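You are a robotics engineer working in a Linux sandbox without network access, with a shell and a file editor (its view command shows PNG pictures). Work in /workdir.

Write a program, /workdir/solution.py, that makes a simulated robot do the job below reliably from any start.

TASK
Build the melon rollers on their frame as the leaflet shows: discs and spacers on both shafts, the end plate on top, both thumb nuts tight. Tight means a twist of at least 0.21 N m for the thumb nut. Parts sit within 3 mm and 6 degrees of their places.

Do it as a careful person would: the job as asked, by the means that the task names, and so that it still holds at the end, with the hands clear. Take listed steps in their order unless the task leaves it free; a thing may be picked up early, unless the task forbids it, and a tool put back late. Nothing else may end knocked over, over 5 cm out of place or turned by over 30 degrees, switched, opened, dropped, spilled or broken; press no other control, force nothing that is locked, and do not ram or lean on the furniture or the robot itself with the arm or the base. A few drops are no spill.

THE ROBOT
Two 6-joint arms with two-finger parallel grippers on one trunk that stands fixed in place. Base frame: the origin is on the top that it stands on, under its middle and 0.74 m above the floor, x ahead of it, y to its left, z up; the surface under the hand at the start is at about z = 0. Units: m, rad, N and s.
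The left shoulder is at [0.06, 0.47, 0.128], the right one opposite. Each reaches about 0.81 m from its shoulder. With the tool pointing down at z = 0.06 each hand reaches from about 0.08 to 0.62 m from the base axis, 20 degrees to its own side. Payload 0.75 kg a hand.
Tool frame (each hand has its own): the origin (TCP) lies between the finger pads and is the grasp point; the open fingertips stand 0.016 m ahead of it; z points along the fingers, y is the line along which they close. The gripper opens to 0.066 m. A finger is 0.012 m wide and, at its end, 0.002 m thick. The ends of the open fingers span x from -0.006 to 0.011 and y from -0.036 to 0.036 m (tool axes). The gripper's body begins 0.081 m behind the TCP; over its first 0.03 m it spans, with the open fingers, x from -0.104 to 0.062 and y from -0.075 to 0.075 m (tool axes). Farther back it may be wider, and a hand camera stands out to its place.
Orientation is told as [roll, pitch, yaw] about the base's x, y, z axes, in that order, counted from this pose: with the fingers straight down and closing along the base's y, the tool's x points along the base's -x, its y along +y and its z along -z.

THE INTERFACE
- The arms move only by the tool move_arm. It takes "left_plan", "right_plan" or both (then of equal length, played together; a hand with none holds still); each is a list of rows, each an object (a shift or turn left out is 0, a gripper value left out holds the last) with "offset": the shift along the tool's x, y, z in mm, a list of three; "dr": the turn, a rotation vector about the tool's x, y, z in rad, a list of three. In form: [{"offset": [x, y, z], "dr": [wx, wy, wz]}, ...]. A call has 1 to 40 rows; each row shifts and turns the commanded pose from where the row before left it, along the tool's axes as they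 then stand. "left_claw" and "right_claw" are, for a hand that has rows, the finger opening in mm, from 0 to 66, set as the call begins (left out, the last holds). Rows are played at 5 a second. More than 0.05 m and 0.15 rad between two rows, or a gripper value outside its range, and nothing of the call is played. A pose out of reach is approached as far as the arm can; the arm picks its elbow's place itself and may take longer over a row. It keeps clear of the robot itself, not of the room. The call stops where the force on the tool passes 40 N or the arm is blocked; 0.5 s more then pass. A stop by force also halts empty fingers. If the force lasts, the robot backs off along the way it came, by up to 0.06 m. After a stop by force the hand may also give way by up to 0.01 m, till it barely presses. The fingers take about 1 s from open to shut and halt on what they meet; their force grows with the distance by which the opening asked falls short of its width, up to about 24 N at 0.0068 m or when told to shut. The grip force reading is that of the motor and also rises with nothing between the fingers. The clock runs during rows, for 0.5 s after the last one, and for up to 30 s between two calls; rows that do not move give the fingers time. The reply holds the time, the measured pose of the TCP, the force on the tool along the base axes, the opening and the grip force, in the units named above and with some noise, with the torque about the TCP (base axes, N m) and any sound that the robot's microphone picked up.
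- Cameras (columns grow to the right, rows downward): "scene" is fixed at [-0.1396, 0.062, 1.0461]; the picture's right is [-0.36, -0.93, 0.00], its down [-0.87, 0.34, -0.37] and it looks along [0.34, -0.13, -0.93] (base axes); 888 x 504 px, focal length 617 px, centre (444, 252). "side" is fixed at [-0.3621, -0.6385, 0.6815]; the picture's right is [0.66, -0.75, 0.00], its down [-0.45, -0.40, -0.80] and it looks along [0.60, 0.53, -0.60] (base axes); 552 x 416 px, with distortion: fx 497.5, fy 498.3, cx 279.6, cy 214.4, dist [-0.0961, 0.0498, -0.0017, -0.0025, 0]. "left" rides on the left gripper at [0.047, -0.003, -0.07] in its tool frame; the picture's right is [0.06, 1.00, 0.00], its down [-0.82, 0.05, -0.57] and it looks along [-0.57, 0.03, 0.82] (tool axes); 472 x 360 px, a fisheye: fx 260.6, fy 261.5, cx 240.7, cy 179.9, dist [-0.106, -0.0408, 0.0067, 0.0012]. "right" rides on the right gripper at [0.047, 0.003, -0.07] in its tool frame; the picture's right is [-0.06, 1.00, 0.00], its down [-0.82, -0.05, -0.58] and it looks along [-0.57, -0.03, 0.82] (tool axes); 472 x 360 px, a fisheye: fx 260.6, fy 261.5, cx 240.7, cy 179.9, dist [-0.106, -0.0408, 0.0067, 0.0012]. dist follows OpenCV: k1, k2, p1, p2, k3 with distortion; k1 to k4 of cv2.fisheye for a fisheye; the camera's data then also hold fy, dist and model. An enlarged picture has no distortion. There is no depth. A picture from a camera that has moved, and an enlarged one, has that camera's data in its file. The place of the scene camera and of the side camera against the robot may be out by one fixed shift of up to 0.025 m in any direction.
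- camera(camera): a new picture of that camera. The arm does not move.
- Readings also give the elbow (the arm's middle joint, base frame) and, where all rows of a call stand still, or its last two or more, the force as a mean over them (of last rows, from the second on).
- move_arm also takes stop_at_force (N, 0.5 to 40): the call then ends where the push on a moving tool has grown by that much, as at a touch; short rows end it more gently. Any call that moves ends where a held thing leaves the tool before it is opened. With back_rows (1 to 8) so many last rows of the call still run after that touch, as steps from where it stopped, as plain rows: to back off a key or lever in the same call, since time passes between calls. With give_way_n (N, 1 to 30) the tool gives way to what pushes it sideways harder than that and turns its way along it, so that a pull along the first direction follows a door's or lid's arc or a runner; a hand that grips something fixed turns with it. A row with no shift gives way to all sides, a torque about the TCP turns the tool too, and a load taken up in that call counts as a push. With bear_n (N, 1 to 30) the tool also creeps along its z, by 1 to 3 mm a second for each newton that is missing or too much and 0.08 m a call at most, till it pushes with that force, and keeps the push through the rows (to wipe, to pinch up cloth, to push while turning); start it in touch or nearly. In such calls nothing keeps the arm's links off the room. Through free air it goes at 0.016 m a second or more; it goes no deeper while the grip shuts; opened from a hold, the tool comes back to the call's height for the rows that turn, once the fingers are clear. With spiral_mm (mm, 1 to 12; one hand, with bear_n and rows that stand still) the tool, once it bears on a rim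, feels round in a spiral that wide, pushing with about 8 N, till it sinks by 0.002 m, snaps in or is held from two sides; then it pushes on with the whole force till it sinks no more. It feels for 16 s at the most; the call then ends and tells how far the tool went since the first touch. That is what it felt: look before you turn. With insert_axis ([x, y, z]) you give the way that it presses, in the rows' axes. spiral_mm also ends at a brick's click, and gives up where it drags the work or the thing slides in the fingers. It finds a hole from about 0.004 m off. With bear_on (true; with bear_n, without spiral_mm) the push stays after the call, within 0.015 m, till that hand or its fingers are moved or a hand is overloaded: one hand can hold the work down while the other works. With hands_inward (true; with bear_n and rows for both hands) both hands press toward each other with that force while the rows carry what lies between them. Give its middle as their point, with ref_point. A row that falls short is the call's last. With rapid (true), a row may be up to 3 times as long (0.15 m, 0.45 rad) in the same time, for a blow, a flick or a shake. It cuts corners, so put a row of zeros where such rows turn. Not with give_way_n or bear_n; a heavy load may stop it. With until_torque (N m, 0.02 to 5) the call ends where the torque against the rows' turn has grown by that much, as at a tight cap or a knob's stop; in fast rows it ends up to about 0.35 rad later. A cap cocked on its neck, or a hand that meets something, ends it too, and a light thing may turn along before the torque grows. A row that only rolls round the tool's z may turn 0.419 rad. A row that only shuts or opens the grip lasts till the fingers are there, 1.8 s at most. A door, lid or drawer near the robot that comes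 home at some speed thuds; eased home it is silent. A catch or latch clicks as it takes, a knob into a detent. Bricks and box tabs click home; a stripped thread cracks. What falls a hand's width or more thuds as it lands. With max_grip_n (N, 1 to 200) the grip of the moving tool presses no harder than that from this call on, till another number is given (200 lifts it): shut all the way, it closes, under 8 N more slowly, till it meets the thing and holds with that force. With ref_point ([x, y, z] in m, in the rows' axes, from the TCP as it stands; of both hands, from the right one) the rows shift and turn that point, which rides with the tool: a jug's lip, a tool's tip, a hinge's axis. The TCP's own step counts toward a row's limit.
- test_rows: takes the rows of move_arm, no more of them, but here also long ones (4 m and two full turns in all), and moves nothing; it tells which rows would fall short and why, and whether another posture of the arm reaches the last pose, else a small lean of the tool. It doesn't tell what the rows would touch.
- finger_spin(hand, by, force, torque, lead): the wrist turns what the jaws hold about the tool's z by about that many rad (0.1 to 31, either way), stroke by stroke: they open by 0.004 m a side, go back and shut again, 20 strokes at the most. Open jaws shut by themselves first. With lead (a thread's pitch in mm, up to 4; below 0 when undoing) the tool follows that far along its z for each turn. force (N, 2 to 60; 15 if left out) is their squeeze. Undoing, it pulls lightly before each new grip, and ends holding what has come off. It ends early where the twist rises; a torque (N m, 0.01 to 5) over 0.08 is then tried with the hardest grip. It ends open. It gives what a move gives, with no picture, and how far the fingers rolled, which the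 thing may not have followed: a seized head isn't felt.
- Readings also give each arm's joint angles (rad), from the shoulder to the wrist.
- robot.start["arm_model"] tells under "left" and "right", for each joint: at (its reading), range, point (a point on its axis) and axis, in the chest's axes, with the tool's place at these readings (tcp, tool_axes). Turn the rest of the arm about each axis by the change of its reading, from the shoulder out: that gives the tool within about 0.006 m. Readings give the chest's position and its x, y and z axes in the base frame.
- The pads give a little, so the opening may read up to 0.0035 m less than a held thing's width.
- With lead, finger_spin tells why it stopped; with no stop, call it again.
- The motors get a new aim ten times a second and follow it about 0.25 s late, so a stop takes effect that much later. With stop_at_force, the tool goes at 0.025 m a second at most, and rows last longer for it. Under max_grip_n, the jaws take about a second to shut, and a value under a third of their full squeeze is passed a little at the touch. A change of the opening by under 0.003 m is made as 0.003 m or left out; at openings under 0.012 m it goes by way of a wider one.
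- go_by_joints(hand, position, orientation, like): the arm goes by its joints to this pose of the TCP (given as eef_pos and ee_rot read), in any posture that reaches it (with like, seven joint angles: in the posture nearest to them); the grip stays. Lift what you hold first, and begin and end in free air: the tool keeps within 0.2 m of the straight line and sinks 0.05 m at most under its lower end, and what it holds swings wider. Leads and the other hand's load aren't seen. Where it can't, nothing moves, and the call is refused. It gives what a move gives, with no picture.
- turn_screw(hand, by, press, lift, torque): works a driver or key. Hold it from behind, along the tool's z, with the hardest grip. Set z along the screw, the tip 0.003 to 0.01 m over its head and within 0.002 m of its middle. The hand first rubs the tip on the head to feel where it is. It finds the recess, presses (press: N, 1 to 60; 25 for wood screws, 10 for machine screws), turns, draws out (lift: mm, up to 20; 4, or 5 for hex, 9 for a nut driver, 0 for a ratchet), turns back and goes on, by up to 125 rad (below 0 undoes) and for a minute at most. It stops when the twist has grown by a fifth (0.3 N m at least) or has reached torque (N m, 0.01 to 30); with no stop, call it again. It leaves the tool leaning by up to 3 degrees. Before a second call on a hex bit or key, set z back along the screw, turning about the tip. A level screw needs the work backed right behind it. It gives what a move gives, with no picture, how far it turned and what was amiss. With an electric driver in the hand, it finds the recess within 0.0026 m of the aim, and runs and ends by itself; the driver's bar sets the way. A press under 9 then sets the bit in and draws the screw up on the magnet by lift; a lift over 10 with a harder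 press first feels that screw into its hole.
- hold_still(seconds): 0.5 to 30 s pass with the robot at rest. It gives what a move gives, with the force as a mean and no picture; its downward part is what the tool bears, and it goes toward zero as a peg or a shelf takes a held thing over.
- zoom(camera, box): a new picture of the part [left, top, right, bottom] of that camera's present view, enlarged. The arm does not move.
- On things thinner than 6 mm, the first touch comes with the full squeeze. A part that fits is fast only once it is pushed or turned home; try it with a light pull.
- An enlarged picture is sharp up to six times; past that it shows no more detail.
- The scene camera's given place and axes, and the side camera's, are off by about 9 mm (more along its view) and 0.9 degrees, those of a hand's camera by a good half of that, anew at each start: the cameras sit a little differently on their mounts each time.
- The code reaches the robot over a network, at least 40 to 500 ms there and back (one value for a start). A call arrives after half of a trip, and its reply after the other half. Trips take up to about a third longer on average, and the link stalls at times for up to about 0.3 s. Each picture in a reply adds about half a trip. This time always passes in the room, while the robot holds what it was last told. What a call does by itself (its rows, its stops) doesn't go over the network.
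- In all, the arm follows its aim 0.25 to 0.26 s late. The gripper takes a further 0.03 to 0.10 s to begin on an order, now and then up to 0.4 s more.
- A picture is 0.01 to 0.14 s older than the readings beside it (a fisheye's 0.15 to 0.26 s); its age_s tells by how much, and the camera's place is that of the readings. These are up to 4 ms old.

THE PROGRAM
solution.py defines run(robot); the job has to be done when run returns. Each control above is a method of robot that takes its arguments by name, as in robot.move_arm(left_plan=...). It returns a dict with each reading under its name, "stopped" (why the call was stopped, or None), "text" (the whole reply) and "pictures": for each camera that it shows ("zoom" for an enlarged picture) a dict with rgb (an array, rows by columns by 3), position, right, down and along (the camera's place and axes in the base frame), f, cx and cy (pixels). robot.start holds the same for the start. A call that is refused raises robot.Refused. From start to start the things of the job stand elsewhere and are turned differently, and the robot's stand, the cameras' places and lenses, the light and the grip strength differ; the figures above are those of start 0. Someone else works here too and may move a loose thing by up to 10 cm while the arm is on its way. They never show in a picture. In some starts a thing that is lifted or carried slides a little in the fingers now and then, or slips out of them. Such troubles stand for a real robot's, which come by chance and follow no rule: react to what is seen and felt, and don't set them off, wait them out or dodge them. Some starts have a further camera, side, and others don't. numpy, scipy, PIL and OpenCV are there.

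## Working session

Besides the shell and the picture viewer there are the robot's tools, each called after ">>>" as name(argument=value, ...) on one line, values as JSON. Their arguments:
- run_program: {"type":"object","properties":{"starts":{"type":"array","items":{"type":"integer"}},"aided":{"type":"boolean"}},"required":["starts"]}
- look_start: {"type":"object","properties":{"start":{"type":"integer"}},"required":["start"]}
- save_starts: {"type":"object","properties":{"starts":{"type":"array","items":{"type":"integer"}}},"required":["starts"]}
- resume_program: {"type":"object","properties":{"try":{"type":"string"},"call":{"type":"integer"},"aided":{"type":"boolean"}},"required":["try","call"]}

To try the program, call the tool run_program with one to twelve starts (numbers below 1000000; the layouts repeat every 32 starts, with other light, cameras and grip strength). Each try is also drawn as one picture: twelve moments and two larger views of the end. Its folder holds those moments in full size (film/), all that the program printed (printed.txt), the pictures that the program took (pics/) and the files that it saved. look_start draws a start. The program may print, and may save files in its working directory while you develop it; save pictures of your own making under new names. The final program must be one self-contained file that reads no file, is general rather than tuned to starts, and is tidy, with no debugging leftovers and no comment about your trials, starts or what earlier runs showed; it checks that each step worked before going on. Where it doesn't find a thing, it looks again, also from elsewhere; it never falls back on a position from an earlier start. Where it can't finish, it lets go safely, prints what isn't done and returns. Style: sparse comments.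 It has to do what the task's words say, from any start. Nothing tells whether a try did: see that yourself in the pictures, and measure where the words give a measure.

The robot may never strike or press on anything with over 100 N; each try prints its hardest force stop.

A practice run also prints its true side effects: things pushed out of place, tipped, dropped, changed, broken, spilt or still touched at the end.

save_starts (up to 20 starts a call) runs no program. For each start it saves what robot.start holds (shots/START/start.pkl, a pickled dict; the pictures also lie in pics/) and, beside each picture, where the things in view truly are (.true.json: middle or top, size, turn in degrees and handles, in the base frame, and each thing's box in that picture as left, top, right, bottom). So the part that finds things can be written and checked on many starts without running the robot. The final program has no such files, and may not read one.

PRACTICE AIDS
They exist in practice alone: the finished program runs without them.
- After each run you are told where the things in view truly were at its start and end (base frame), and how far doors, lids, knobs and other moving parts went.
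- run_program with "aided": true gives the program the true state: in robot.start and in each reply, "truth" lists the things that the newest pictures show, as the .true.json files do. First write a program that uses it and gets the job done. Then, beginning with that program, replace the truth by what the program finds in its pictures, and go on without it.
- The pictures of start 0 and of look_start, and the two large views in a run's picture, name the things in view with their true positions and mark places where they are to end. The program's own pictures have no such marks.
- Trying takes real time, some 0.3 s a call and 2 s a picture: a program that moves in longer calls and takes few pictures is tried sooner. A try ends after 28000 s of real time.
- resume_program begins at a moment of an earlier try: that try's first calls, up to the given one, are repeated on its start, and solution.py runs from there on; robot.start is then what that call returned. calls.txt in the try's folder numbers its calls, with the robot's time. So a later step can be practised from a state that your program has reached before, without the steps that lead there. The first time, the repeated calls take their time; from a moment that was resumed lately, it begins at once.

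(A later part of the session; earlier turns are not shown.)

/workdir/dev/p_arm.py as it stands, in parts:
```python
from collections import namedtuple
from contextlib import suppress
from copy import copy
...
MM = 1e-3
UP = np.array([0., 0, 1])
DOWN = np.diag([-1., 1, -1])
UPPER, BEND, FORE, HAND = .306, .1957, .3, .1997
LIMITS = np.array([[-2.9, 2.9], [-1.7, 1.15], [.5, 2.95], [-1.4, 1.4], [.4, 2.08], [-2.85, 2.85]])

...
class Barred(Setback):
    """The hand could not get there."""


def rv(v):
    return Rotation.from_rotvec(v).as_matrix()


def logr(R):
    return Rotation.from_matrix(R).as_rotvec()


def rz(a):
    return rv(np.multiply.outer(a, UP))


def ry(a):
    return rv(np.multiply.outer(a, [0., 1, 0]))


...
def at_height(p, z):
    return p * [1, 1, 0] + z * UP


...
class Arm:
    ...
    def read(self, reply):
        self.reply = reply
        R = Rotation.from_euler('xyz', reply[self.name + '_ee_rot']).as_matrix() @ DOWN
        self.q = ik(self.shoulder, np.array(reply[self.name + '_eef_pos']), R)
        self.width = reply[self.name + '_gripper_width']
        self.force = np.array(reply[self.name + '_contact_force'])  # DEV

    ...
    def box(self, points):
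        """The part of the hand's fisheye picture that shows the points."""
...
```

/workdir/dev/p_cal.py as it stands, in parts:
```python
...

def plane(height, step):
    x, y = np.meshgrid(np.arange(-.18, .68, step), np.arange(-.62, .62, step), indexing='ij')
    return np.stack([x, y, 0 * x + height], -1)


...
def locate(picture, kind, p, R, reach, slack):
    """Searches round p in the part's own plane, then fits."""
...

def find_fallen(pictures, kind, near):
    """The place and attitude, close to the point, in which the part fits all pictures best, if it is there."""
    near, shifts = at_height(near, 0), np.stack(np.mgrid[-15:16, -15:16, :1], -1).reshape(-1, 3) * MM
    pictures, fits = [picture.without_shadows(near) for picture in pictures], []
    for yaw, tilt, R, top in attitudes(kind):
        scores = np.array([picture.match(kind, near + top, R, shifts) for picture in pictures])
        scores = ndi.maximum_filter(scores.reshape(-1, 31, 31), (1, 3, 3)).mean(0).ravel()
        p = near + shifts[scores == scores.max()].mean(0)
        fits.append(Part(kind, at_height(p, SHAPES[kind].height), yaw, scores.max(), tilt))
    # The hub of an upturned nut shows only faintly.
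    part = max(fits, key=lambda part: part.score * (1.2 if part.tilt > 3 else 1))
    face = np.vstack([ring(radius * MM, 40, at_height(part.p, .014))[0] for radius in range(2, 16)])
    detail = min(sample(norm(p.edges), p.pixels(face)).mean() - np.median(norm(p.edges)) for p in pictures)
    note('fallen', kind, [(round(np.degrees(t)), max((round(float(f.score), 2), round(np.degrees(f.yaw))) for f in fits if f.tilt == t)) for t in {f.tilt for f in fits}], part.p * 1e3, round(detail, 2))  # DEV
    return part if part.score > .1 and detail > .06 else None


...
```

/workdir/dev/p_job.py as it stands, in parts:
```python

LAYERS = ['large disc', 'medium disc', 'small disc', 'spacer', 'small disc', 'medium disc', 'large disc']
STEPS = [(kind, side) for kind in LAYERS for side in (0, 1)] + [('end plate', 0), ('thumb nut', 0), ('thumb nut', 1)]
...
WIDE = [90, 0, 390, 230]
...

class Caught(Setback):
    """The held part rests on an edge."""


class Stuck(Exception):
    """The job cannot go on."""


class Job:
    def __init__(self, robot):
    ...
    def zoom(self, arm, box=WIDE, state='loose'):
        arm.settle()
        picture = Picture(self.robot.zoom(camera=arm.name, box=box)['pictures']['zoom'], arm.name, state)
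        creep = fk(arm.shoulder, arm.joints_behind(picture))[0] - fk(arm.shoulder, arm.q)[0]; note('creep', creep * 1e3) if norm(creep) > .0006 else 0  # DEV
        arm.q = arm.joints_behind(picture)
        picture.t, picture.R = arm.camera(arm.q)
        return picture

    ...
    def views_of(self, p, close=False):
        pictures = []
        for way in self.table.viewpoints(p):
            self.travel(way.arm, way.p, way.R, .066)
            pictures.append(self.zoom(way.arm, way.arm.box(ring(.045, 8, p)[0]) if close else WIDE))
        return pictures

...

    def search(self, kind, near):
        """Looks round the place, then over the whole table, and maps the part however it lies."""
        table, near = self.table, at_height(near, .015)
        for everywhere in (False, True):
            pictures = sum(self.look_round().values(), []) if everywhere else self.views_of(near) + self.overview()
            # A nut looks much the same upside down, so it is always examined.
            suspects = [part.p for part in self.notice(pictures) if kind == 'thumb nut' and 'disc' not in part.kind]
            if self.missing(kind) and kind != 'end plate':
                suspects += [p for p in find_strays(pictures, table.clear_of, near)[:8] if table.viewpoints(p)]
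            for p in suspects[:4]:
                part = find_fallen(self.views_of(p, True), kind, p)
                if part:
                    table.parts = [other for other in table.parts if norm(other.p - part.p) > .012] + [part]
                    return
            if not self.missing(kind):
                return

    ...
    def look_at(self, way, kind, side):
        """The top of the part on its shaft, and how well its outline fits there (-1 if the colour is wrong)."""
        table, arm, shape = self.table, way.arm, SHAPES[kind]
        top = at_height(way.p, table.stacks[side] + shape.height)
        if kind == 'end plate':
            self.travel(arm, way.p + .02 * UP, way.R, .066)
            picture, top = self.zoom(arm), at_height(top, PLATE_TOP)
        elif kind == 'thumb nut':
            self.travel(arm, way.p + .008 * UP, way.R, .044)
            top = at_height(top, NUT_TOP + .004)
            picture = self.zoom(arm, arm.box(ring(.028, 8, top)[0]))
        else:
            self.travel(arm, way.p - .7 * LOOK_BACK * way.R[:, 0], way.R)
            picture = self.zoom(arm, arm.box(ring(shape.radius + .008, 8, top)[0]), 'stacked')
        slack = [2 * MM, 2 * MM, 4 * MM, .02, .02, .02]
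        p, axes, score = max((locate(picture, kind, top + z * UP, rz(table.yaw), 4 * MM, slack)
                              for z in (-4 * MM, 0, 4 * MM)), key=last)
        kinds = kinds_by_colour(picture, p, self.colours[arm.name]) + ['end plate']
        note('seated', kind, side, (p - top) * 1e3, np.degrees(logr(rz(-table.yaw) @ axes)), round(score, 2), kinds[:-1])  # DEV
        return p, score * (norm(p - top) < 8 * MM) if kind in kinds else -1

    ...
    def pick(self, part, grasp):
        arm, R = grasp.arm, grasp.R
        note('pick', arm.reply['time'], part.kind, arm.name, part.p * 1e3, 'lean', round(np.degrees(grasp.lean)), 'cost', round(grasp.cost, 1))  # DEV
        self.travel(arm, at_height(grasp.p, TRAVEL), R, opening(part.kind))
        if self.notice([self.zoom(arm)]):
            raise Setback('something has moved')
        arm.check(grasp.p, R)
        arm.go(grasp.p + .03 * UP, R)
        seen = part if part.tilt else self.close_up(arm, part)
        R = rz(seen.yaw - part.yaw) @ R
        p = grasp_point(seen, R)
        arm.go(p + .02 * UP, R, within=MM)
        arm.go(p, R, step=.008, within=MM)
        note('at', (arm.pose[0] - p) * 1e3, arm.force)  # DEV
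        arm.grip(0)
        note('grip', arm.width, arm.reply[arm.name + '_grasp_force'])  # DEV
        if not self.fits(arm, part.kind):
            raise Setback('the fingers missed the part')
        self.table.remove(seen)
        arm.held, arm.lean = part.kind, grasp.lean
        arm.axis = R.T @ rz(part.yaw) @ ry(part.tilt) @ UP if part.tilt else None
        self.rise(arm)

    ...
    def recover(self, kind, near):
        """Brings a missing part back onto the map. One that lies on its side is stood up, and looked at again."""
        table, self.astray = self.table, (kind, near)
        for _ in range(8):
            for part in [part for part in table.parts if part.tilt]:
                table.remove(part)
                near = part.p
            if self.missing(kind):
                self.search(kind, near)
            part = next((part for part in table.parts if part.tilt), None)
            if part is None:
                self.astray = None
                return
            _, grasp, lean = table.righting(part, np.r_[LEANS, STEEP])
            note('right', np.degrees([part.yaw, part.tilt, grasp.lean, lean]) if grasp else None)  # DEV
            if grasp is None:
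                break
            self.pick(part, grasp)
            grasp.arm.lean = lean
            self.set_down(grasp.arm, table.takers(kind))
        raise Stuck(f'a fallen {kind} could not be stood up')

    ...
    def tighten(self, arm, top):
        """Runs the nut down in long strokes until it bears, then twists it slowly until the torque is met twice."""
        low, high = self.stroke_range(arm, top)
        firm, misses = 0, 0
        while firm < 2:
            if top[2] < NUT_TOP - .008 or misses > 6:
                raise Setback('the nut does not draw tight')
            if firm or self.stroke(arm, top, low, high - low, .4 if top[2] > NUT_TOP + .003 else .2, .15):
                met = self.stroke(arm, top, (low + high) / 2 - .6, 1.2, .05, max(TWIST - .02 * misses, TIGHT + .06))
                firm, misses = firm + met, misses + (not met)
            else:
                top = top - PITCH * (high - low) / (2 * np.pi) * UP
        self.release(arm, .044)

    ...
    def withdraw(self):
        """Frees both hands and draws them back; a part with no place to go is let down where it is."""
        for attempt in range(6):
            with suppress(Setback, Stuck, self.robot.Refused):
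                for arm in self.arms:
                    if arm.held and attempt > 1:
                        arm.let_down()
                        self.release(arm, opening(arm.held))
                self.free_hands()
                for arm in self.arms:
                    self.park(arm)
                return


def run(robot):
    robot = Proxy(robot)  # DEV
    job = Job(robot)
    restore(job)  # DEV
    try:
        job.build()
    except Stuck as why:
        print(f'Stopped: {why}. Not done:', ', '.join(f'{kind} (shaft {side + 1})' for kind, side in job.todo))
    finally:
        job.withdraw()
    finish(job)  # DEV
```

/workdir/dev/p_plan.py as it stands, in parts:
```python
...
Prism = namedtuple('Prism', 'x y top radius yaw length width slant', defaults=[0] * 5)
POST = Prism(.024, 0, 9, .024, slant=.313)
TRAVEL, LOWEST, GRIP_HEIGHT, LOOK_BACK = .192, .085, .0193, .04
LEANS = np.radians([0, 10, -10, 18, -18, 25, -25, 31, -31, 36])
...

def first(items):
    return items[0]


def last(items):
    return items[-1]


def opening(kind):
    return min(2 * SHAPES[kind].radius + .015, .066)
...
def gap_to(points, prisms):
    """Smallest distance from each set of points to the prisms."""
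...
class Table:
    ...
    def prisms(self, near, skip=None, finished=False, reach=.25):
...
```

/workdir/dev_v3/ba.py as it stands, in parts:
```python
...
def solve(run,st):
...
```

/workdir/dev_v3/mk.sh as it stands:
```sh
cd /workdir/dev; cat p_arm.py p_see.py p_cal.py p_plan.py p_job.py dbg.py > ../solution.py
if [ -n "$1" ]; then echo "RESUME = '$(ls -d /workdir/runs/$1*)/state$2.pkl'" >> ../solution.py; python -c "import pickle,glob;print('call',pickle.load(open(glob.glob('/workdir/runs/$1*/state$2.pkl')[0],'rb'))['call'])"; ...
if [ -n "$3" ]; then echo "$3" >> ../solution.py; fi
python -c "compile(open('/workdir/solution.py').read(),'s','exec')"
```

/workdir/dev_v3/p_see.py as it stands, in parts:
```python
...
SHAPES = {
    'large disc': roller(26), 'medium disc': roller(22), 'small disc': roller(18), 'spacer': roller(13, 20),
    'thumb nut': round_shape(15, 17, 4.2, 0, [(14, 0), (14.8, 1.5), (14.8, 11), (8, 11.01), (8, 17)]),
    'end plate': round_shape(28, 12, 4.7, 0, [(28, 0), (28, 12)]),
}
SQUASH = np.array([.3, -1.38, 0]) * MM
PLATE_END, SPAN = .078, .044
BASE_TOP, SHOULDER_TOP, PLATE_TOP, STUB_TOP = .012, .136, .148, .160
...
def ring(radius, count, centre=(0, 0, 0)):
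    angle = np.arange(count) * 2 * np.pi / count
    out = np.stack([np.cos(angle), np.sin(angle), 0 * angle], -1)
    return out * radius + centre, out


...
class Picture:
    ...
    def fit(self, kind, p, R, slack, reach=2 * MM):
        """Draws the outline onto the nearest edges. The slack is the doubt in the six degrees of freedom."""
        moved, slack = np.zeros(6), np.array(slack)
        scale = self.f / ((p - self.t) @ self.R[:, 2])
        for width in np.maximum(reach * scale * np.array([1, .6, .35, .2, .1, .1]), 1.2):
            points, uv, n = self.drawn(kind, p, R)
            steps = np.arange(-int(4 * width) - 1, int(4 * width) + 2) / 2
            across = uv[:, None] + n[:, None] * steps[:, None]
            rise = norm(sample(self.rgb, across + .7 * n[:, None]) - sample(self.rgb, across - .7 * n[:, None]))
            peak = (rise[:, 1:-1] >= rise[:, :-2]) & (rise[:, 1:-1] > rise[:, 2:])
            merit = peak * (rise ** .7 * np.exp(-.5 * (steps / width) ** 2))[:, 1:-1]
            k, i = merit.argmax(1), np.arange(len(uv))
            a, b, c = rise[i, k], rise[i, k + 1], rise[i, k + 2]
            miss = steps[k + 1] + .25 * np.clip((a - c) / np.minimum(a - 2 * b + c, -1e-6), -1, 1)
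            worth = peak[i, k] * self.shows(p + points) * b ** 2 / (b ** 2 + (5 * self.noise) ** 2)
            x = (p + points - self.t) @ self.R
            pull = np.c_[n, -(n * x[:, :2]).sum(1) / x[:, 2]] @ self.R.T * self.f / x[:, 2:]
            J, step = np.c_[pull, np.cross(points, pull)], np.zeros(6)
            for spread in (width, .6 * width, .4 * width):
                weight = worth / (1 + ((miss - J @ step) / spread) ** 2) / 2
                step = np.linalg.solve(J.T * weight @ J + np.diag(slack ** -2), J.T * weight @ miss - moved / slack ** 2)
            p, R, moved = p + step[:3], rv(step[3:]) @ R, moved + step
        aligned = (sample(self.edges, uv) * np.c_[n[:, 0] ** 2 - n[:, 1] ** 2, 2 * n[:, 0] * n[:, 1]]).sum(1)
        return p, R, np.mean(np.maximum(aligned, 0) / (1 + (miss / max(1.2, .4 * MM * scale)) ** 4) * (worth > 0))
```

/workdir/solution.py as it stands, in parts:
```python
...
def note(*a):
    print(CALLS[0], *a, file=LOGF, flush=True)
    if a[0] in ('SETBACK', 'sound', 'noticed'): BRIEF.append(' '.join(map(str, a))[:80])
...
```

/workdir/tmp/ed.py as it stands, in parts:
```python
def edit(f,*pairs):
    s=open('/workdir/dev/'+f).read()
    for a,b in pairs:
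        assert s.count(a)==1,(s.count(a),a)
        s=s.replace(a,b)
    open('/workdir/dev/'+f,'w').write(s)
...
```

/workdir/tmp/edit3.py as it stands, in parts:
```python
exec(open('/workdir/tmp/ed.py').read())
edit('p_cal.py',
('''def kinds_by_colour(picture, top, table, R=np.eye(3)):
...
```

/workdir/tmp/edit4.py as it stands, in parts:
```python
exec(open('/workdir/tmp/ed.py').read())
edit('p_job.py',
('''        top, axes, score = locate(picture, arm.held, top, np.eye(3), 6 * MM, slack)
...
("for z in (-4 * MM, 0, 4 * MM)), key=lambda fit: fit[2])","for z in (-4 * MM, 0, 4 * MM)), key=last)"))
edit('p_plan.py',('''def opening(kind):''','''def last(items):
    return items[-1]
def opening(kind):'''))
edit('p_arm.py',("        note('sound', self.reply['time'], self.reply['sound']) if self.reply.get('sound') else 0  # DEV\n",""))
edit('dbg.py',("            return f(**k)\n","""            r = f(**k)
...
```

View /workdir/tmp/a.png

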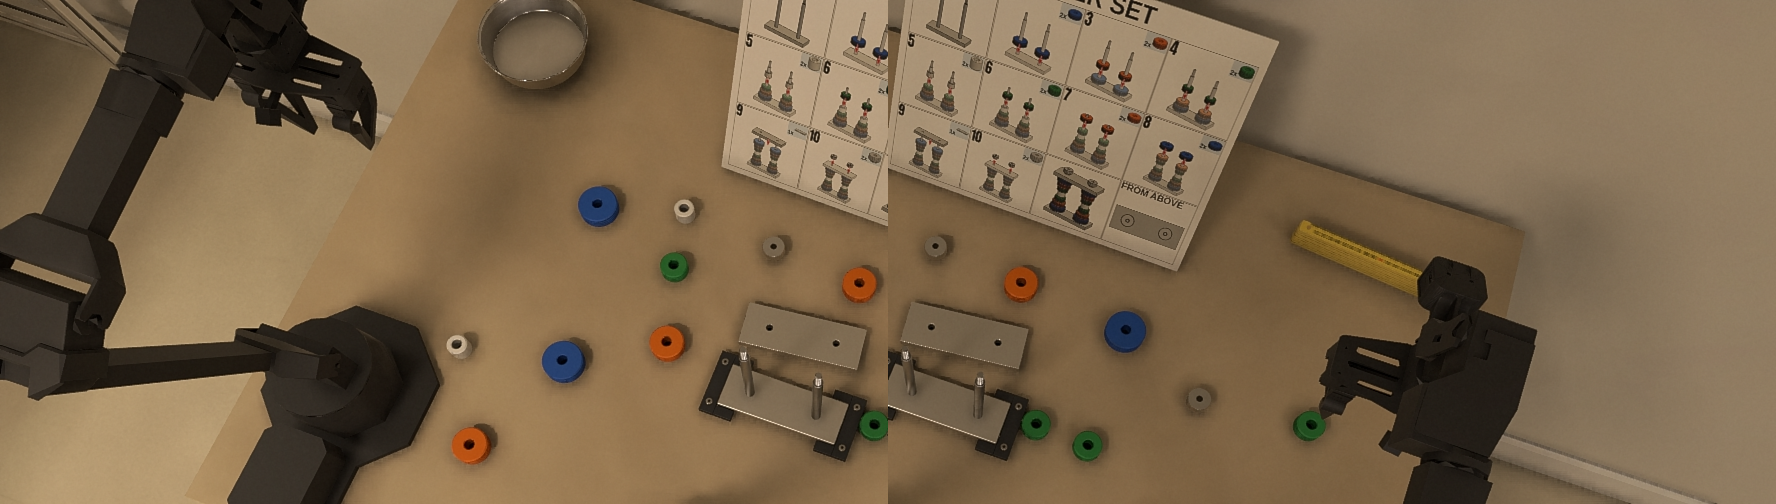

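```bash
cd /workdir; cat > tmp/leaf.py <<'EOF'
import cv2, glob, numpy as np
ref=cv2.imread('runs/035_start64/pics/006_zoom.png')
src=np.float32([[-150,165],[290,270],[390,41],[-125,-110]])
dst=np.float32([[0,230],[320,230],[320,0],[0,0]])
H0=cv2.getPerspectiveTransform(src,dst)
mask=np.zeros(ref.shape[:2],np.uint8); cv2.fillPoly(mask,[np.int32(src)],255)
sift=cv2.SIFT_create(contrastThreshold=.02); k0,d0=sift.detectAndCompute(ref,mask)
tiles=[]
ds=sorted(glob.glob('runs/03[345]_*'),key=lambda d:int(d.split('start')[1])%32)
for d in ds:
    acc=np.zeros((230,320,3),np.uint8); c=[]
    for f in sorted(glob.glob(d+'/pics/00[0-9]_zoom.png'))[:4]+[d+'/pics/000_scene.png']:
        im=cv2.imread(f); k,de=sift.detectAndCompute(im,None)
        m=[a for a,b in cv2.BFMatcher().knnMatch(d0,de,2) if a.distance<.75*b.distance]
        if len(m)<12: continue
        H,inl=cv2.findHomography(np.float32([k[a.trainIdx].pt for a in m]),np.float32([k0[a.queryIdx].pt for a in m]),cv2.RANSAC,3)
        if H is not None and inl.sum()>14: c.append((inl.sum(),cv2.warpPerspective(im,H0@H,(320,230),flags=cv2.INTER_CUBIC),cv2.warpPerspective(im*0+255,H0@H,(320,230),flags=cv2.INTER_NEAREST)))
    for n,w,mk in sorted(c,key=lambda x:x[0]): acc[mk>0]=w[mk>0]
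    acc=np.uint8(np.clip(acc*(220/max(np.percentile(acc,90),1)),0,255))
    cv2.putText(acc,str(int(d.split('start')[1])%32),(2,16),0,.6,(255,0,255),2); tiles.append(acc)
print(len(tiles)); tiles+=[tiles[0]*0]*(36-len(tiles))
cv2.imwrite('tmp/a.png',np.vstack([np.hstack(tiles[i:i+6]) for i in range(0,36,6)]))
EOF
python tmp/leaf.py
```

```text
32
```

View /workdir/tmp/a.png

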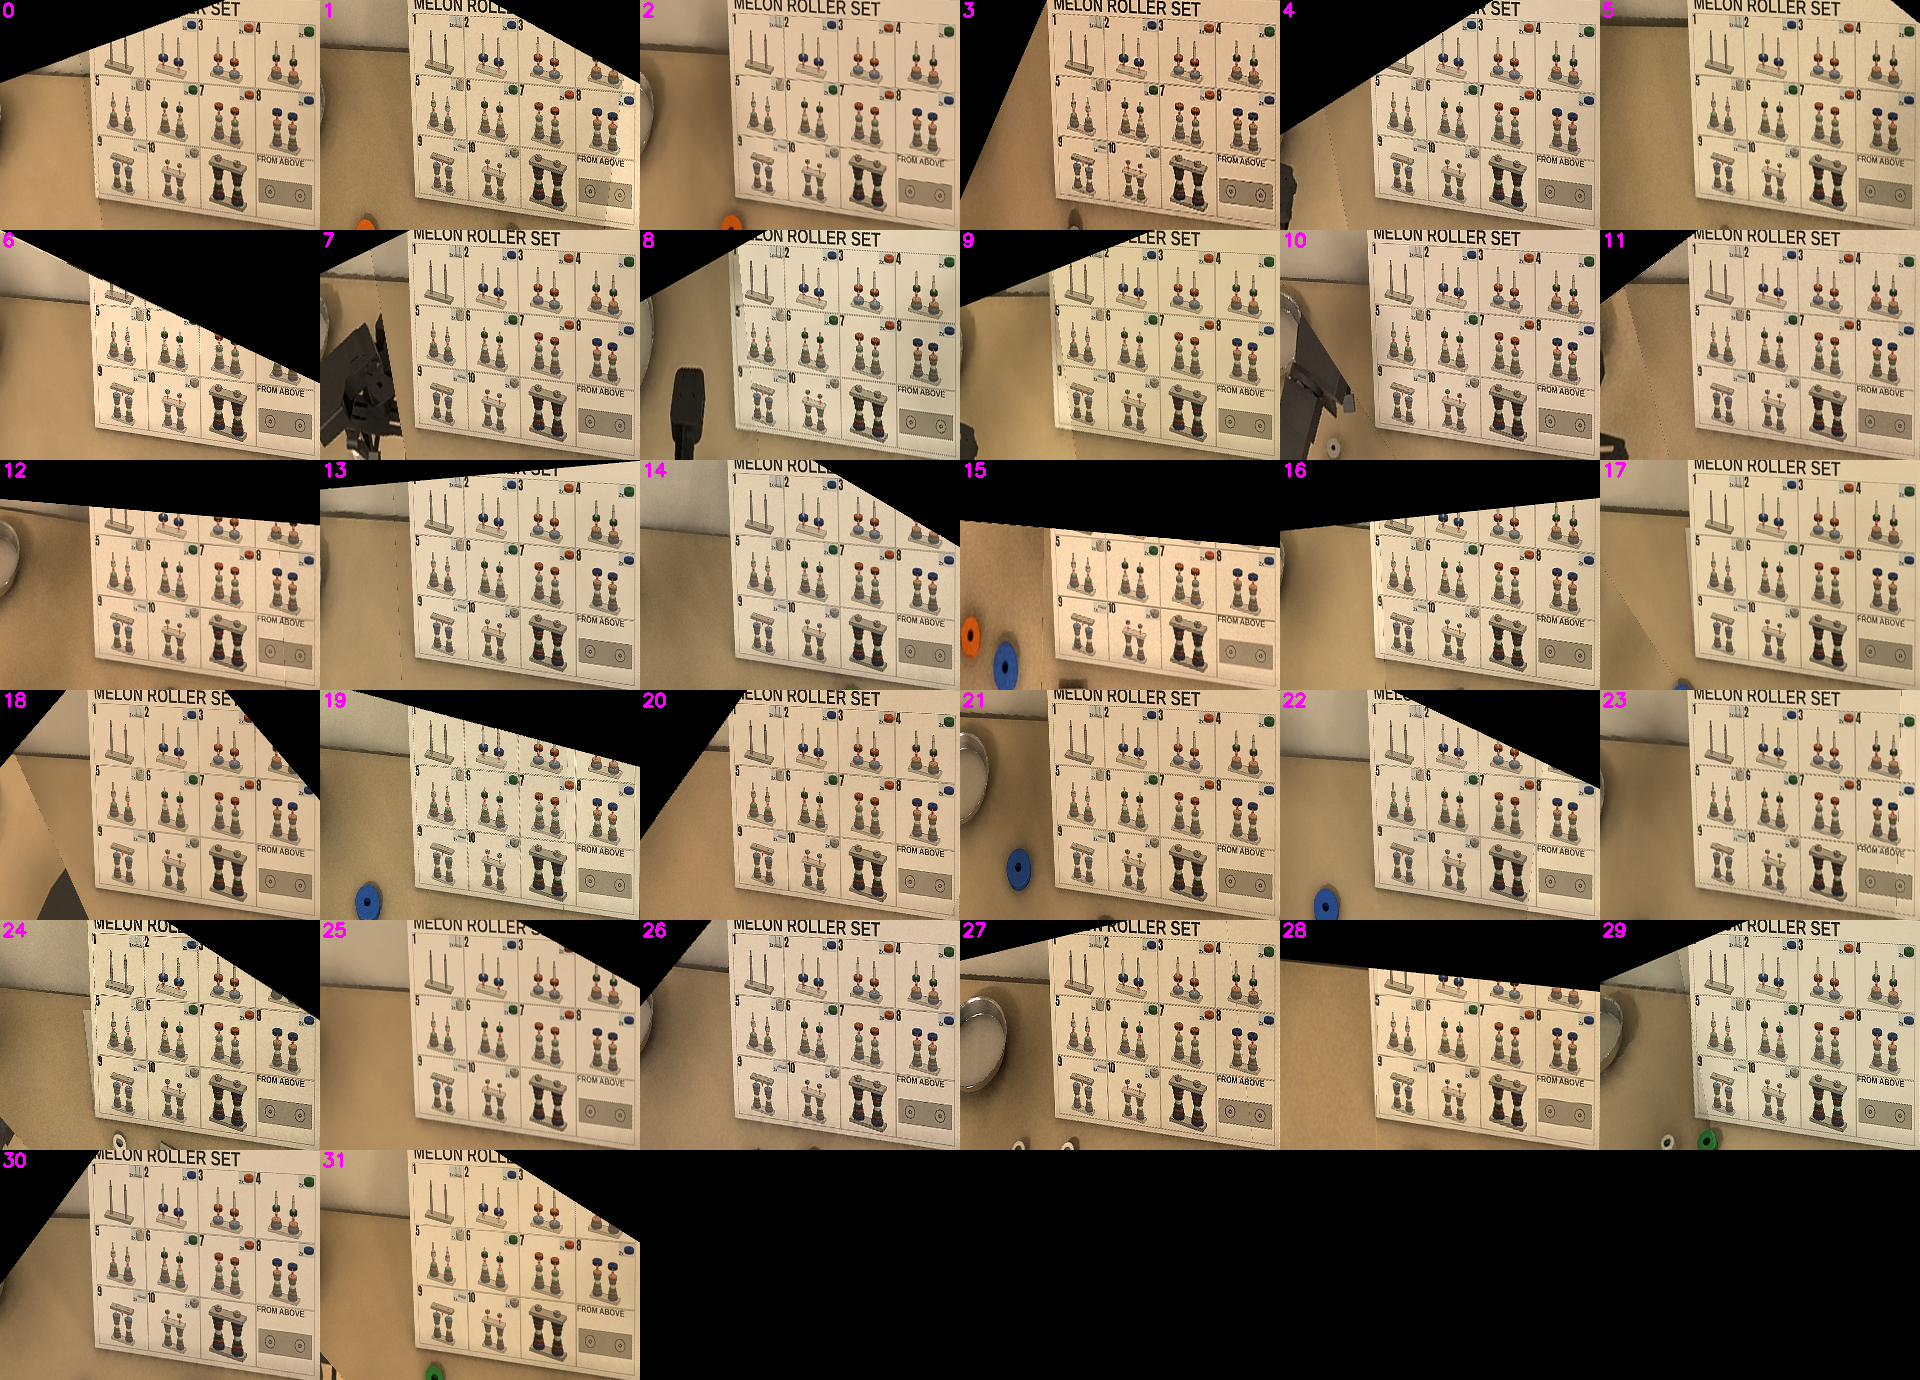

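```bash
cd /workdir; rm -rf dev_v4; cp -r dev dev_v4; python - <<'EOF'
import sys; sys.path.insert(0,'tmp')
from ed import *
edit('p_arm.py',
("from collections import namedtuple\n", '''"""Builds the melon rollers: maps the table from pictures, fits each part by sight and tightens both nuts."""
from collections import namedtuple
'''),
("UPPER, BEND, FORE, HAND = .306, .1957, .3, .1997\n", "# The arm's links (the upper one is cranked by BEND) and the joint ranges that are used.\nUPPER, BEND, FORE, HAND = .306, .1957, .3, .1997\n"),
('''    """The hand could not get there."""
''', '''    """The hand could not get there."""


class Caught(Setback):
    """The held part rests on an edge."""


class Stuck(Exception):
    """The job cannot go on."""


def first(items):
    return items[0]


def last(items):
    return items[-1]
'''))
edit('p_plan.py', ('''def first(items):
    return items[0]


def last(items):
    return items[-1]


''', ''),
("POST = Prism(.024, 0, 9, .024, slant=.313)\n", "POST = Prism(.024, 0, 9, .024, slant=.313)\n"))
edit('p_cal.py',
('''def plane(height, step):''', '''def axis_of(part):
    return rz(part.yaw) @ ry(part.tilt) @ UP


def plane(height, step):'''),
("def find_fallen(pictures, kind, near):", "def find_fallen(pictures, kind, near, laid):"),
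('''    # The hub of an upturned nut shows only faintly.
    part = max(fits, key=lambda part: part.score * (1.2 if part.tilt > 3 else 1))
''', '''    # A nut's hub shows only faintly: the way in which the part was laid down settles a close call.
    part = max(fits, key=lambda part: part.score * (1.2 if part.tilt > 3 else 1 + .15 * axis_of(part) @ laid))
'''))
edit('p_job.py',
('''class Caught(Setback):
    """The held part rests on an edge."""


class Stuck(Exception):
    """The job cannot go on."""


''', ''),
("LAYERS = [", "# The leaflet's order, from the bottom up.\nLAYERS = ["),
("def search(self, kind, near):", "def search(self, kind, near, laid):"),
("find_fallen(self.views_of(p, True), kind, p)", "find_fallen(self.views_of(p, True), kind, p, laid)"),
("R.T @ rz(part.yaw) @ ry(part.tilt) @ UP if part.tilt else None", "R.T @ axis_of(part) if part.tilt else None"),
('''        table, self.astray = self.table, (kind, near)
        for _ in range(8):
''', '''        table, laid, self.astray = self.table, np.zeros(3), (kind, near)
        for _ in range(10):
'''),
("                near = part.p\n", "                near, laid = part.p, at_height(axis_of(part), 0)\n"),
("self.search(kind, near)", "self.search(kind, near, laid)"),
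("misses > 6", "misses > 8"), ("TIGHT + .06", "TIGHT + .02"),
("            with suppress(Setback, Stuck, self.robot.Refused):\n", "            with suppress(Exception):\n"),
('''    except Stuck as why:
        print(f'Stopped: {why}. Not done:', ', '.join(f'{kind} (shaft {side + 1})' for kind, side in job.todo))
    finally:
        job.withdraw()
''', '''    except Exception as why:
        __import__('traceback').print_exc()  # DEV
        print(f'Stopped: {why}. Not done:', ', '.join(f'{kind} (shaft {side + 1})' for kind, side in job.todo))
    job.withdraw()
'''))
EOF
cat > dev/final.sh <<'EOF'
cd /workdir/dev; cat p_arm.py p_see.py p_cal.py p_plan.py p_job.py | grep -v '# DEV$' > ../solution.py
cd ..; python -c "compile(open('/workdir/solution.py').read(),'s','exec')"; grep -n "note(\|DEV\|Proxy" solution.py; wc solution.py; awk 'length>120{print FILENAME": "FNR": "length}' solution.py
EOF
bash dev/final.sh; python -m pyflakes solution.py 2>&1 | head; python - <<'EOF'
import ast,re,collections
s=open('/workdir/solution.py').read(); t=ast.parse(s)
names=[n.name for n in ast.walk(t) if isinstance(n,(ast.FunctionDef,ast.ClassDef))]+[x.id for n in t.body if isinstance(n,ast.Assign) for x in ast.walk(n.targets[0]) if isinstance(x,ast.Name)]
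print([n for n in names if len(re.findall(r'\b'+n+r'\b',s))<2])
for f in ast.walk(t):
    if isinstance(f,ast.FunctionDef):
        st={x.id for x in ast.walk(f) if isinstance(x,ast.Name) and isinstance(x.ctx,ast.Store)}|{a.arg for a in f.args.args}
        ld={x.id for x in ast.walk(f) if isinstance(x,ast.Name) and isinstance(x.ctx,ast.Load)}
        u=st-ld-{'_'}
        if u: print(f.name,u)
at=collections.Counter(x.attr for x in ast.walk(t) if isinstance(x,ast.Attribute) and isinstance(x.ctx,ast.Load))
print({x.attr for x in ast.walk(t) if isinstance(x,ast.Attribute) and isinstance(x.ctx,ast.Store) and not at[x.attr]})
EOF
```

```text
 1449  9049 70048 solution.py
solution.py: 452: 121
solution.py: 771: 121
solution.py: 785: 130
solution.py: 810: 121
solution.py: 858: 121
solution.py: 864: 121
solution.py: 1112: 123
python3.13: No module named pyflakes
[]
route {'self'}
rise {'self'}
look_at {'axes'}
fits {'self'}
press {'self'}
cap {'side'}
stroke_range {'self'}
set()
```

```bash
cd /workdir; for n in 452 771 785 810 858 864 1112; do sed -n ${n}p solution.py; done
```

```text
                step = np.linalg.solve(J.T * weight @ J + np.diag(slack ** -2), J.T * weight @ miss - moved / slack ** 2)
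                prisms += [Prism(*stub[:2], STUB_TOP, .007), Prism(*stub[:2], SHOULDER_TOP if finished else stack, .026)]
        return (gap_to(at_height(points, 0)[..., None, :], known) > .005) & (abs(points[..., :2] - [.23, 0]) < [.33, .58]).all(-1)
            foot = part.p[0] + SHAPES[part.kind].radius + .02 + (part.kind == 'end plate') * .055 * abs(np.cos(part.yaw))
        """Cost, grasp and lean at release that turn a fallen part up by a quarter turn at most, or else just move it."""
            options.append((grasp.cost + 5 * short, grasp, lean) if short < .3 else (grasp.cost + 20, grasp, grasp.lean))
        picture = self.zoom(arm, WIDE if plate else arm.box(p + ring(shape.radius + .008, 8, top)[0] @ DOWN @ R.T), 'held')
```

```bash
cd /workdir; python - <<'EOF'
import sys; sys.path.insert(0,'tmp')
from ed import *
edit('p_see.py',
("                step = np.linalg.solve(J.T * weight @ J + np.diag(slack ** -2), J.T * weight @ miss - moved / slack ** 2)\n",
 "                step = np.linalg.solve(J.T * weight @ J + np.diag(prior), J.T * weight @ miss - moved * prior)\n"),
("moved, slack = np.zeros(6), np.array(slack)\n", "moved, prior = np.zeros(6), np.array(slack) ** -2\n"),
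("SQUASH = np.array", "# How a gripped disc's radius changes along the tool's axes.\nSQUASH = np.array"))
edit('p_plan.py',
("                prisms += [Prism(*stub[:2], STUB_TOP, .007), Prism(*stub[:2], SHOULDER_TOP if finished else stack, .026)]\n",
 "                prisms.append(Prism(*stub[:2], STUB_TOP, .007))\n                prisms.append(Prism(*stub[:2], SHOULDER_TOP if finished else stack, .026))\n"),
("        return (gap_to(at_height(points, 0)[..., None, :], known) > .005) & (abs(points[..., :2] - [.23, 0]) < [.33, .58]).all(-1)\n",
 "        inside = (abs(points[..., :2] - [.23, 0]) < [.33, .58]).all(-1)\n        return inside & (gap_to(at_height(points, 0)[..., None, :], known) > .005)\n"),
("            foot = part.p[0] + SHAPES[part.kind].radius + .02 + (part.kind == 'end plate') * .055 * abs(np.cos(part.yaw))\n",
 "            overhang = .055 * abs(np.cos(part.yaw)) if part.kind == 'end plate' else 0\n            foot = part.p[0] + SHAPES[part.kind].radius + overhang + .02\n"),
("turn a fallen part up by a quarter turn at most, or else just move it.", "turn a fallen part up by a quarter turn at most, or just move it."),
("            options.append((grasp.cost + 5 * short, grasp, lean) if short < .3 else (grasp.cost + 20, grasp, grasp.lean))\n",
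 "            cost, lean = (5 * short, lean) if short < .3 else (20, grasp.lean)\n            options.append((grasp.cost + cost, grasp, lean))\n"))
edit('p_job.py',
("        picture = self.zoom(arm, WIDE if plate else arm.box(p + ring(shape.radius + .008, 8, top)[0] @ DOWN @ R.T), 'held')\n",
 "        box = WIDE if plate else arm.box(p + ring(shape.radius + .008, 8, top)[0] @ DOWN @ R.T)\n        picture = self.zoom(arm, box, 'held')\n"),
("""        p, axes, score = max((locate(picture, kind, top + z * UP, rz(table.yaw), 4 * MM, slack)
                              for z in (-4 * MM, 0, 4 * MM)), key=last)
""", """        p, _, score = max((locate(picture, kind, top + z * UP, rz(table.yaw), 4 * MM, slack)
                           for z in (-4 * MM, 0, 4 * MM)), key=last)
"""),
("np.degrees(logr(rz(-table.yaw) @ axes)), round(score, 2), kinds[:-1])", "np.degrees(logr(rz(-table.yaw) @ _)), round(score, 2), kinds[:-1])"))
EOF
bash dev/final.sh; bash dev/mk.sh 035_start64 15
```

```text
 1455  9068 70224 solution.py
call 684
```

>>> resume_program(try="035_start64", call=684)

```text
start 64: the program ran to its end; ended at 1732 s after 320 calls; force stops 0; side effects: none; picture: runs/038_start64/film.png
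truly, at the start (base frame, m): large disc middle [0.068, -0.318, 0.009], turned 75.0 degrees; large disc middle [0.183, 0.231, 0.009], turned -59.0 degrees; medium disc middle [0.154, -0.344, 0.009], turned -88.0 degrees; medium disc middle [0.251, 0.117, 0.009], turned -142.0 degrees; small disc middle [0.353, 0.149, 0.009], turned -31.0 degrees; small disc middle [0.354, -0.49, 0.009], turned 153.0 degrees; spacer sleeve middle [0.432, 0.166, 0.01], turned 151.0 degrees; spacer sleeve middle [0.156, 0.363, 0.01], turned -83.0 degrees; small disc middle [0.238, -0.167, 0.009], turned 10.0 degrees; small disc middle [0.234, -0.236, 0.009], turned 53.0 degrees; medium disc middle [0.043, 0.294, 0.009], turned -42.0 degrees; medium disc middle [0.412, -0.087, 0.009], turned 121.0 degrees; large disc middle [0.4, 0.276, 0.009], turned -25.0 degrees; large disc middle [0.396, -0.235, 0.009], turned -74.0 degrees; end plate middle [0.32, -0.042, 0.006], turned -84.0 degrees; thumb nut middle [0.422, 0.036, 0.009], turned 8.0 degrees
truly, at the end (base frame, m): large disc middle [0.225, -0.095, 0.021], turned 54.0 degrees; large disc middle [0.226, -0.006, 0.021], turned -46.0 degrees; medium disc middle [0.225, -0.095, 0.037], turned -75.0 degrees; medium disc middle [0.225, -0.007, 0.037], turned -108.0 degrees; small disc middle [0.226, -0.007, 0.054], turned -96.0 degrees; small disc middle [0.224, -0.094, 0.091], turned -126.0 degrees; spacer sleeve middle [0.224, -0.095, 0.073], turned 93.0 degrees; spacer sleeve middle [0.226, -0.007, 0.073], turned -144.0 degrees; small disc middle [0.225, -0.007, 0.091], turned 30.0 degrees; small disc middle [0.225, -0.095, 0.054], turned 64.0 degrees; medium disc middle [0.225, -0.006, 0.108], turned 16.0 degrees; medium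 disc middle [0.224, -0.095, 0.108], turned 142.0 degrees; large disc middle [0.225, -0.007, 0.125], turned -106.0 degrees; large disc middle [0.225, -0.095, 0.125], turned -45.0 degrees; end plate middle [0.225, -0.05, 0.142], turned -90.0 degrees; thumb nut middle [0.225, -0.007, 0.156], turned -9.0 degrees
time 1731.8 left 0 sound  [0.0, 1.0, 0.0], [0.0, 0.0, 1.0]] heard: thud stopped in row 9 (right han|SETBACK 1140.6 stopped in row 9 (right hand): the held thing left the tool; the |noticed thumb nut [ 414.9 -408.3   17. ] 0.9459993582926931|noticed thumb nut [340.1 -79.2  17. ] 3.349893913497122
```

```bash
cd /workdir; grep -v " keys \| creep \| dip \| turn " runs/038_start64/log.txt | cut -c1-200 | head -40
```

```text
684 STEP 15 ('thumb nut', 0) 0.0
684 pick 0.0 thumb nut right [ 339.8 -348.8   17. ] lean 0 cost 0.0
691 close [-0.2  0.3  0.1] 0.64
696 at [-0.   0.2  0.2] [-1.7 -1.1 -2. ]
697 grip 0.0286 27.6
698 sound  [0.0, 1.0, 0.0], [0.0, 0.0, 1.0]] heard: thud stopped in row 9 (right hand): the held thing left the tool; the commanded pose is now the measured one
698 SETBACK 1140.6 stopped in row 9 (right hand): the held thing left the tool; the commanded pose is now the measured one
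714 noticed thumb nut [ 414.9 -408.3   17. ] 0.9459993582926931
723 fallen thumb nut [(0, (0.21, 0)), (90, (0.1, 288)), (41, (0.14, 288)), (180, (0.25, 0))] [ 414.4 -409.3   17. ] 0.16
723 right [  0. 180. -31.  46.]
723 pick 1193.2 thumb nut right [ 414.4 -409.3   17. ] lean -31 cost 1.1
730 at [ 0.4  0.2 -0.9] [-6.9 -2.5 -2.4]
731 grip 0.029 27.9
732 put [360. -20.  17.]
754 strays [(0.53, [330, -14]), (0.37, [542, -268]), (0.35, [546, 494]), (0.33, [108, 362]), (0.33, [-74, 324]), (0.32, [-86, 120])]
763 fallen thumb nut [(0, (0.08, 0)), (90, (0.18, 84)), (41, (0.1, 180)), (180, (0.07, 0))] [332. -13.  17.] 0.15
763 right [ 84.  90.  46. -37.]
763 pick 0.0 thumb nut left [332. -13.  17.] lean 46 cost 3.0
771 at [-0.1 -0.2  0.3] [ 6.4 -5.  -2.2]
772 grip 0.0291 27.8
773 put [340. -80.  17.]
796 noticed thumb nut [340.1 -79.2  17. ] 3.349893913497122
805 fallen thumb nut [(0, (0.27, 0)), (90, (0.07, 264)), (41, (0.16, 288)), (180, (0.15, 0))] [340.6 -79.2  17. ] 0.12
805 pick 1357.2 thumb nut right [340.6 -79.2  17. ] lean 0 cost 0.1
812 close [-0.6  0.7 -0.1] 0.69
814 at [ 0.1  0.8 -0.3] [ 1.1  0.6 -1.7]
815 grip 0.0288 27.9
819 held thumb nut [-0.6 -0.3 -1.9] [-0.3  0.6  0. ] 0.8
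820 stub 0 [ 0.1 -0.3  0.4] 0.78
825 lower [ 0.6  0.6 -0.4] [0.2 1.4 8.9]
830 lower [ 0.4  0.6 -5.5] [ 4.8 12.2 10.4]
836 seated thumb nut 0 [-0.2  0.2  3.7] [ 0.5 -0.1 -0. ] 0.64 ['spacer', 'thumb nut']
881 seated thumb nut 0 [-0.9 -0.5 -2.7] [-0.4  0.1  0. ] 0.57 ['spacer', 'thumb nut']
881 STEP 16 ('thumb nut', 1) 1507.5
881 pick 1313.5 thumb nut left [423.3  34.8  17. ] lean 18 cost 0.3
889 close [-0.3  0.2 -0. ] 0.71
895 at [ 0.8 -0.2 -0.1] [ 1.3  0.4 -0.5]
896 grip 0.029 27.8
897 put [ 120. -100.   17.]
905 pick 1512.0 thumb nut right [ 120. -100.   17.] lean 0 cost 0.2
```

```bash
cd /workdir; bash dev/final.sh; cp solution.py tmp/final_a.py; tail -40 solution.py
```

```text
 1455  9068 70224 solution.py
                    self.astray = None
                    return
                if self.offered or self.astray:
                    self.recover(*self.astray or (kind, table.stubs[side]))
                if self.offered and self.missing(kind):
                    raise Stuck(f'the {kind} is neither on its shaft nor on the table')
                self.offered = False
                self.clear_frame()
                self.offer(self.fetch(kind, side), side)
            except (Setback, self.robot.Refused) as setback:
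                if isinstance(setback, Barred) and self.goal:
                    table.refused.append(self.goal)
        raise Stuck(f'the {kind} would not go on')

    def build(self):
        while self.todo:
            self.add(*self.todo[0])
            self.todo.pop(0)

    def withdraw(self):
        """Frees both hands and draws them back; a part with no place to go is let down where it is."""
        for attempt in range(6):
            with suppress(Exception):
                for arm in self.arms:
                    if arm.held and attempt > 1:
                        arm.let_down()
                        self.release(arm, opening(arm.held))
                self.free_hands()
                for arm in self.arms:
                    self.park(arm)
                return


def run(robot):
    job = Job(robot)
    try:
        job.build()
    except Exception as why:
        print(f'Stopped: {why}. Not done:', ', '.join(f'{kind} (shaft {side + 1})' for kind, side in job.todo))
    job.withdraw()
```

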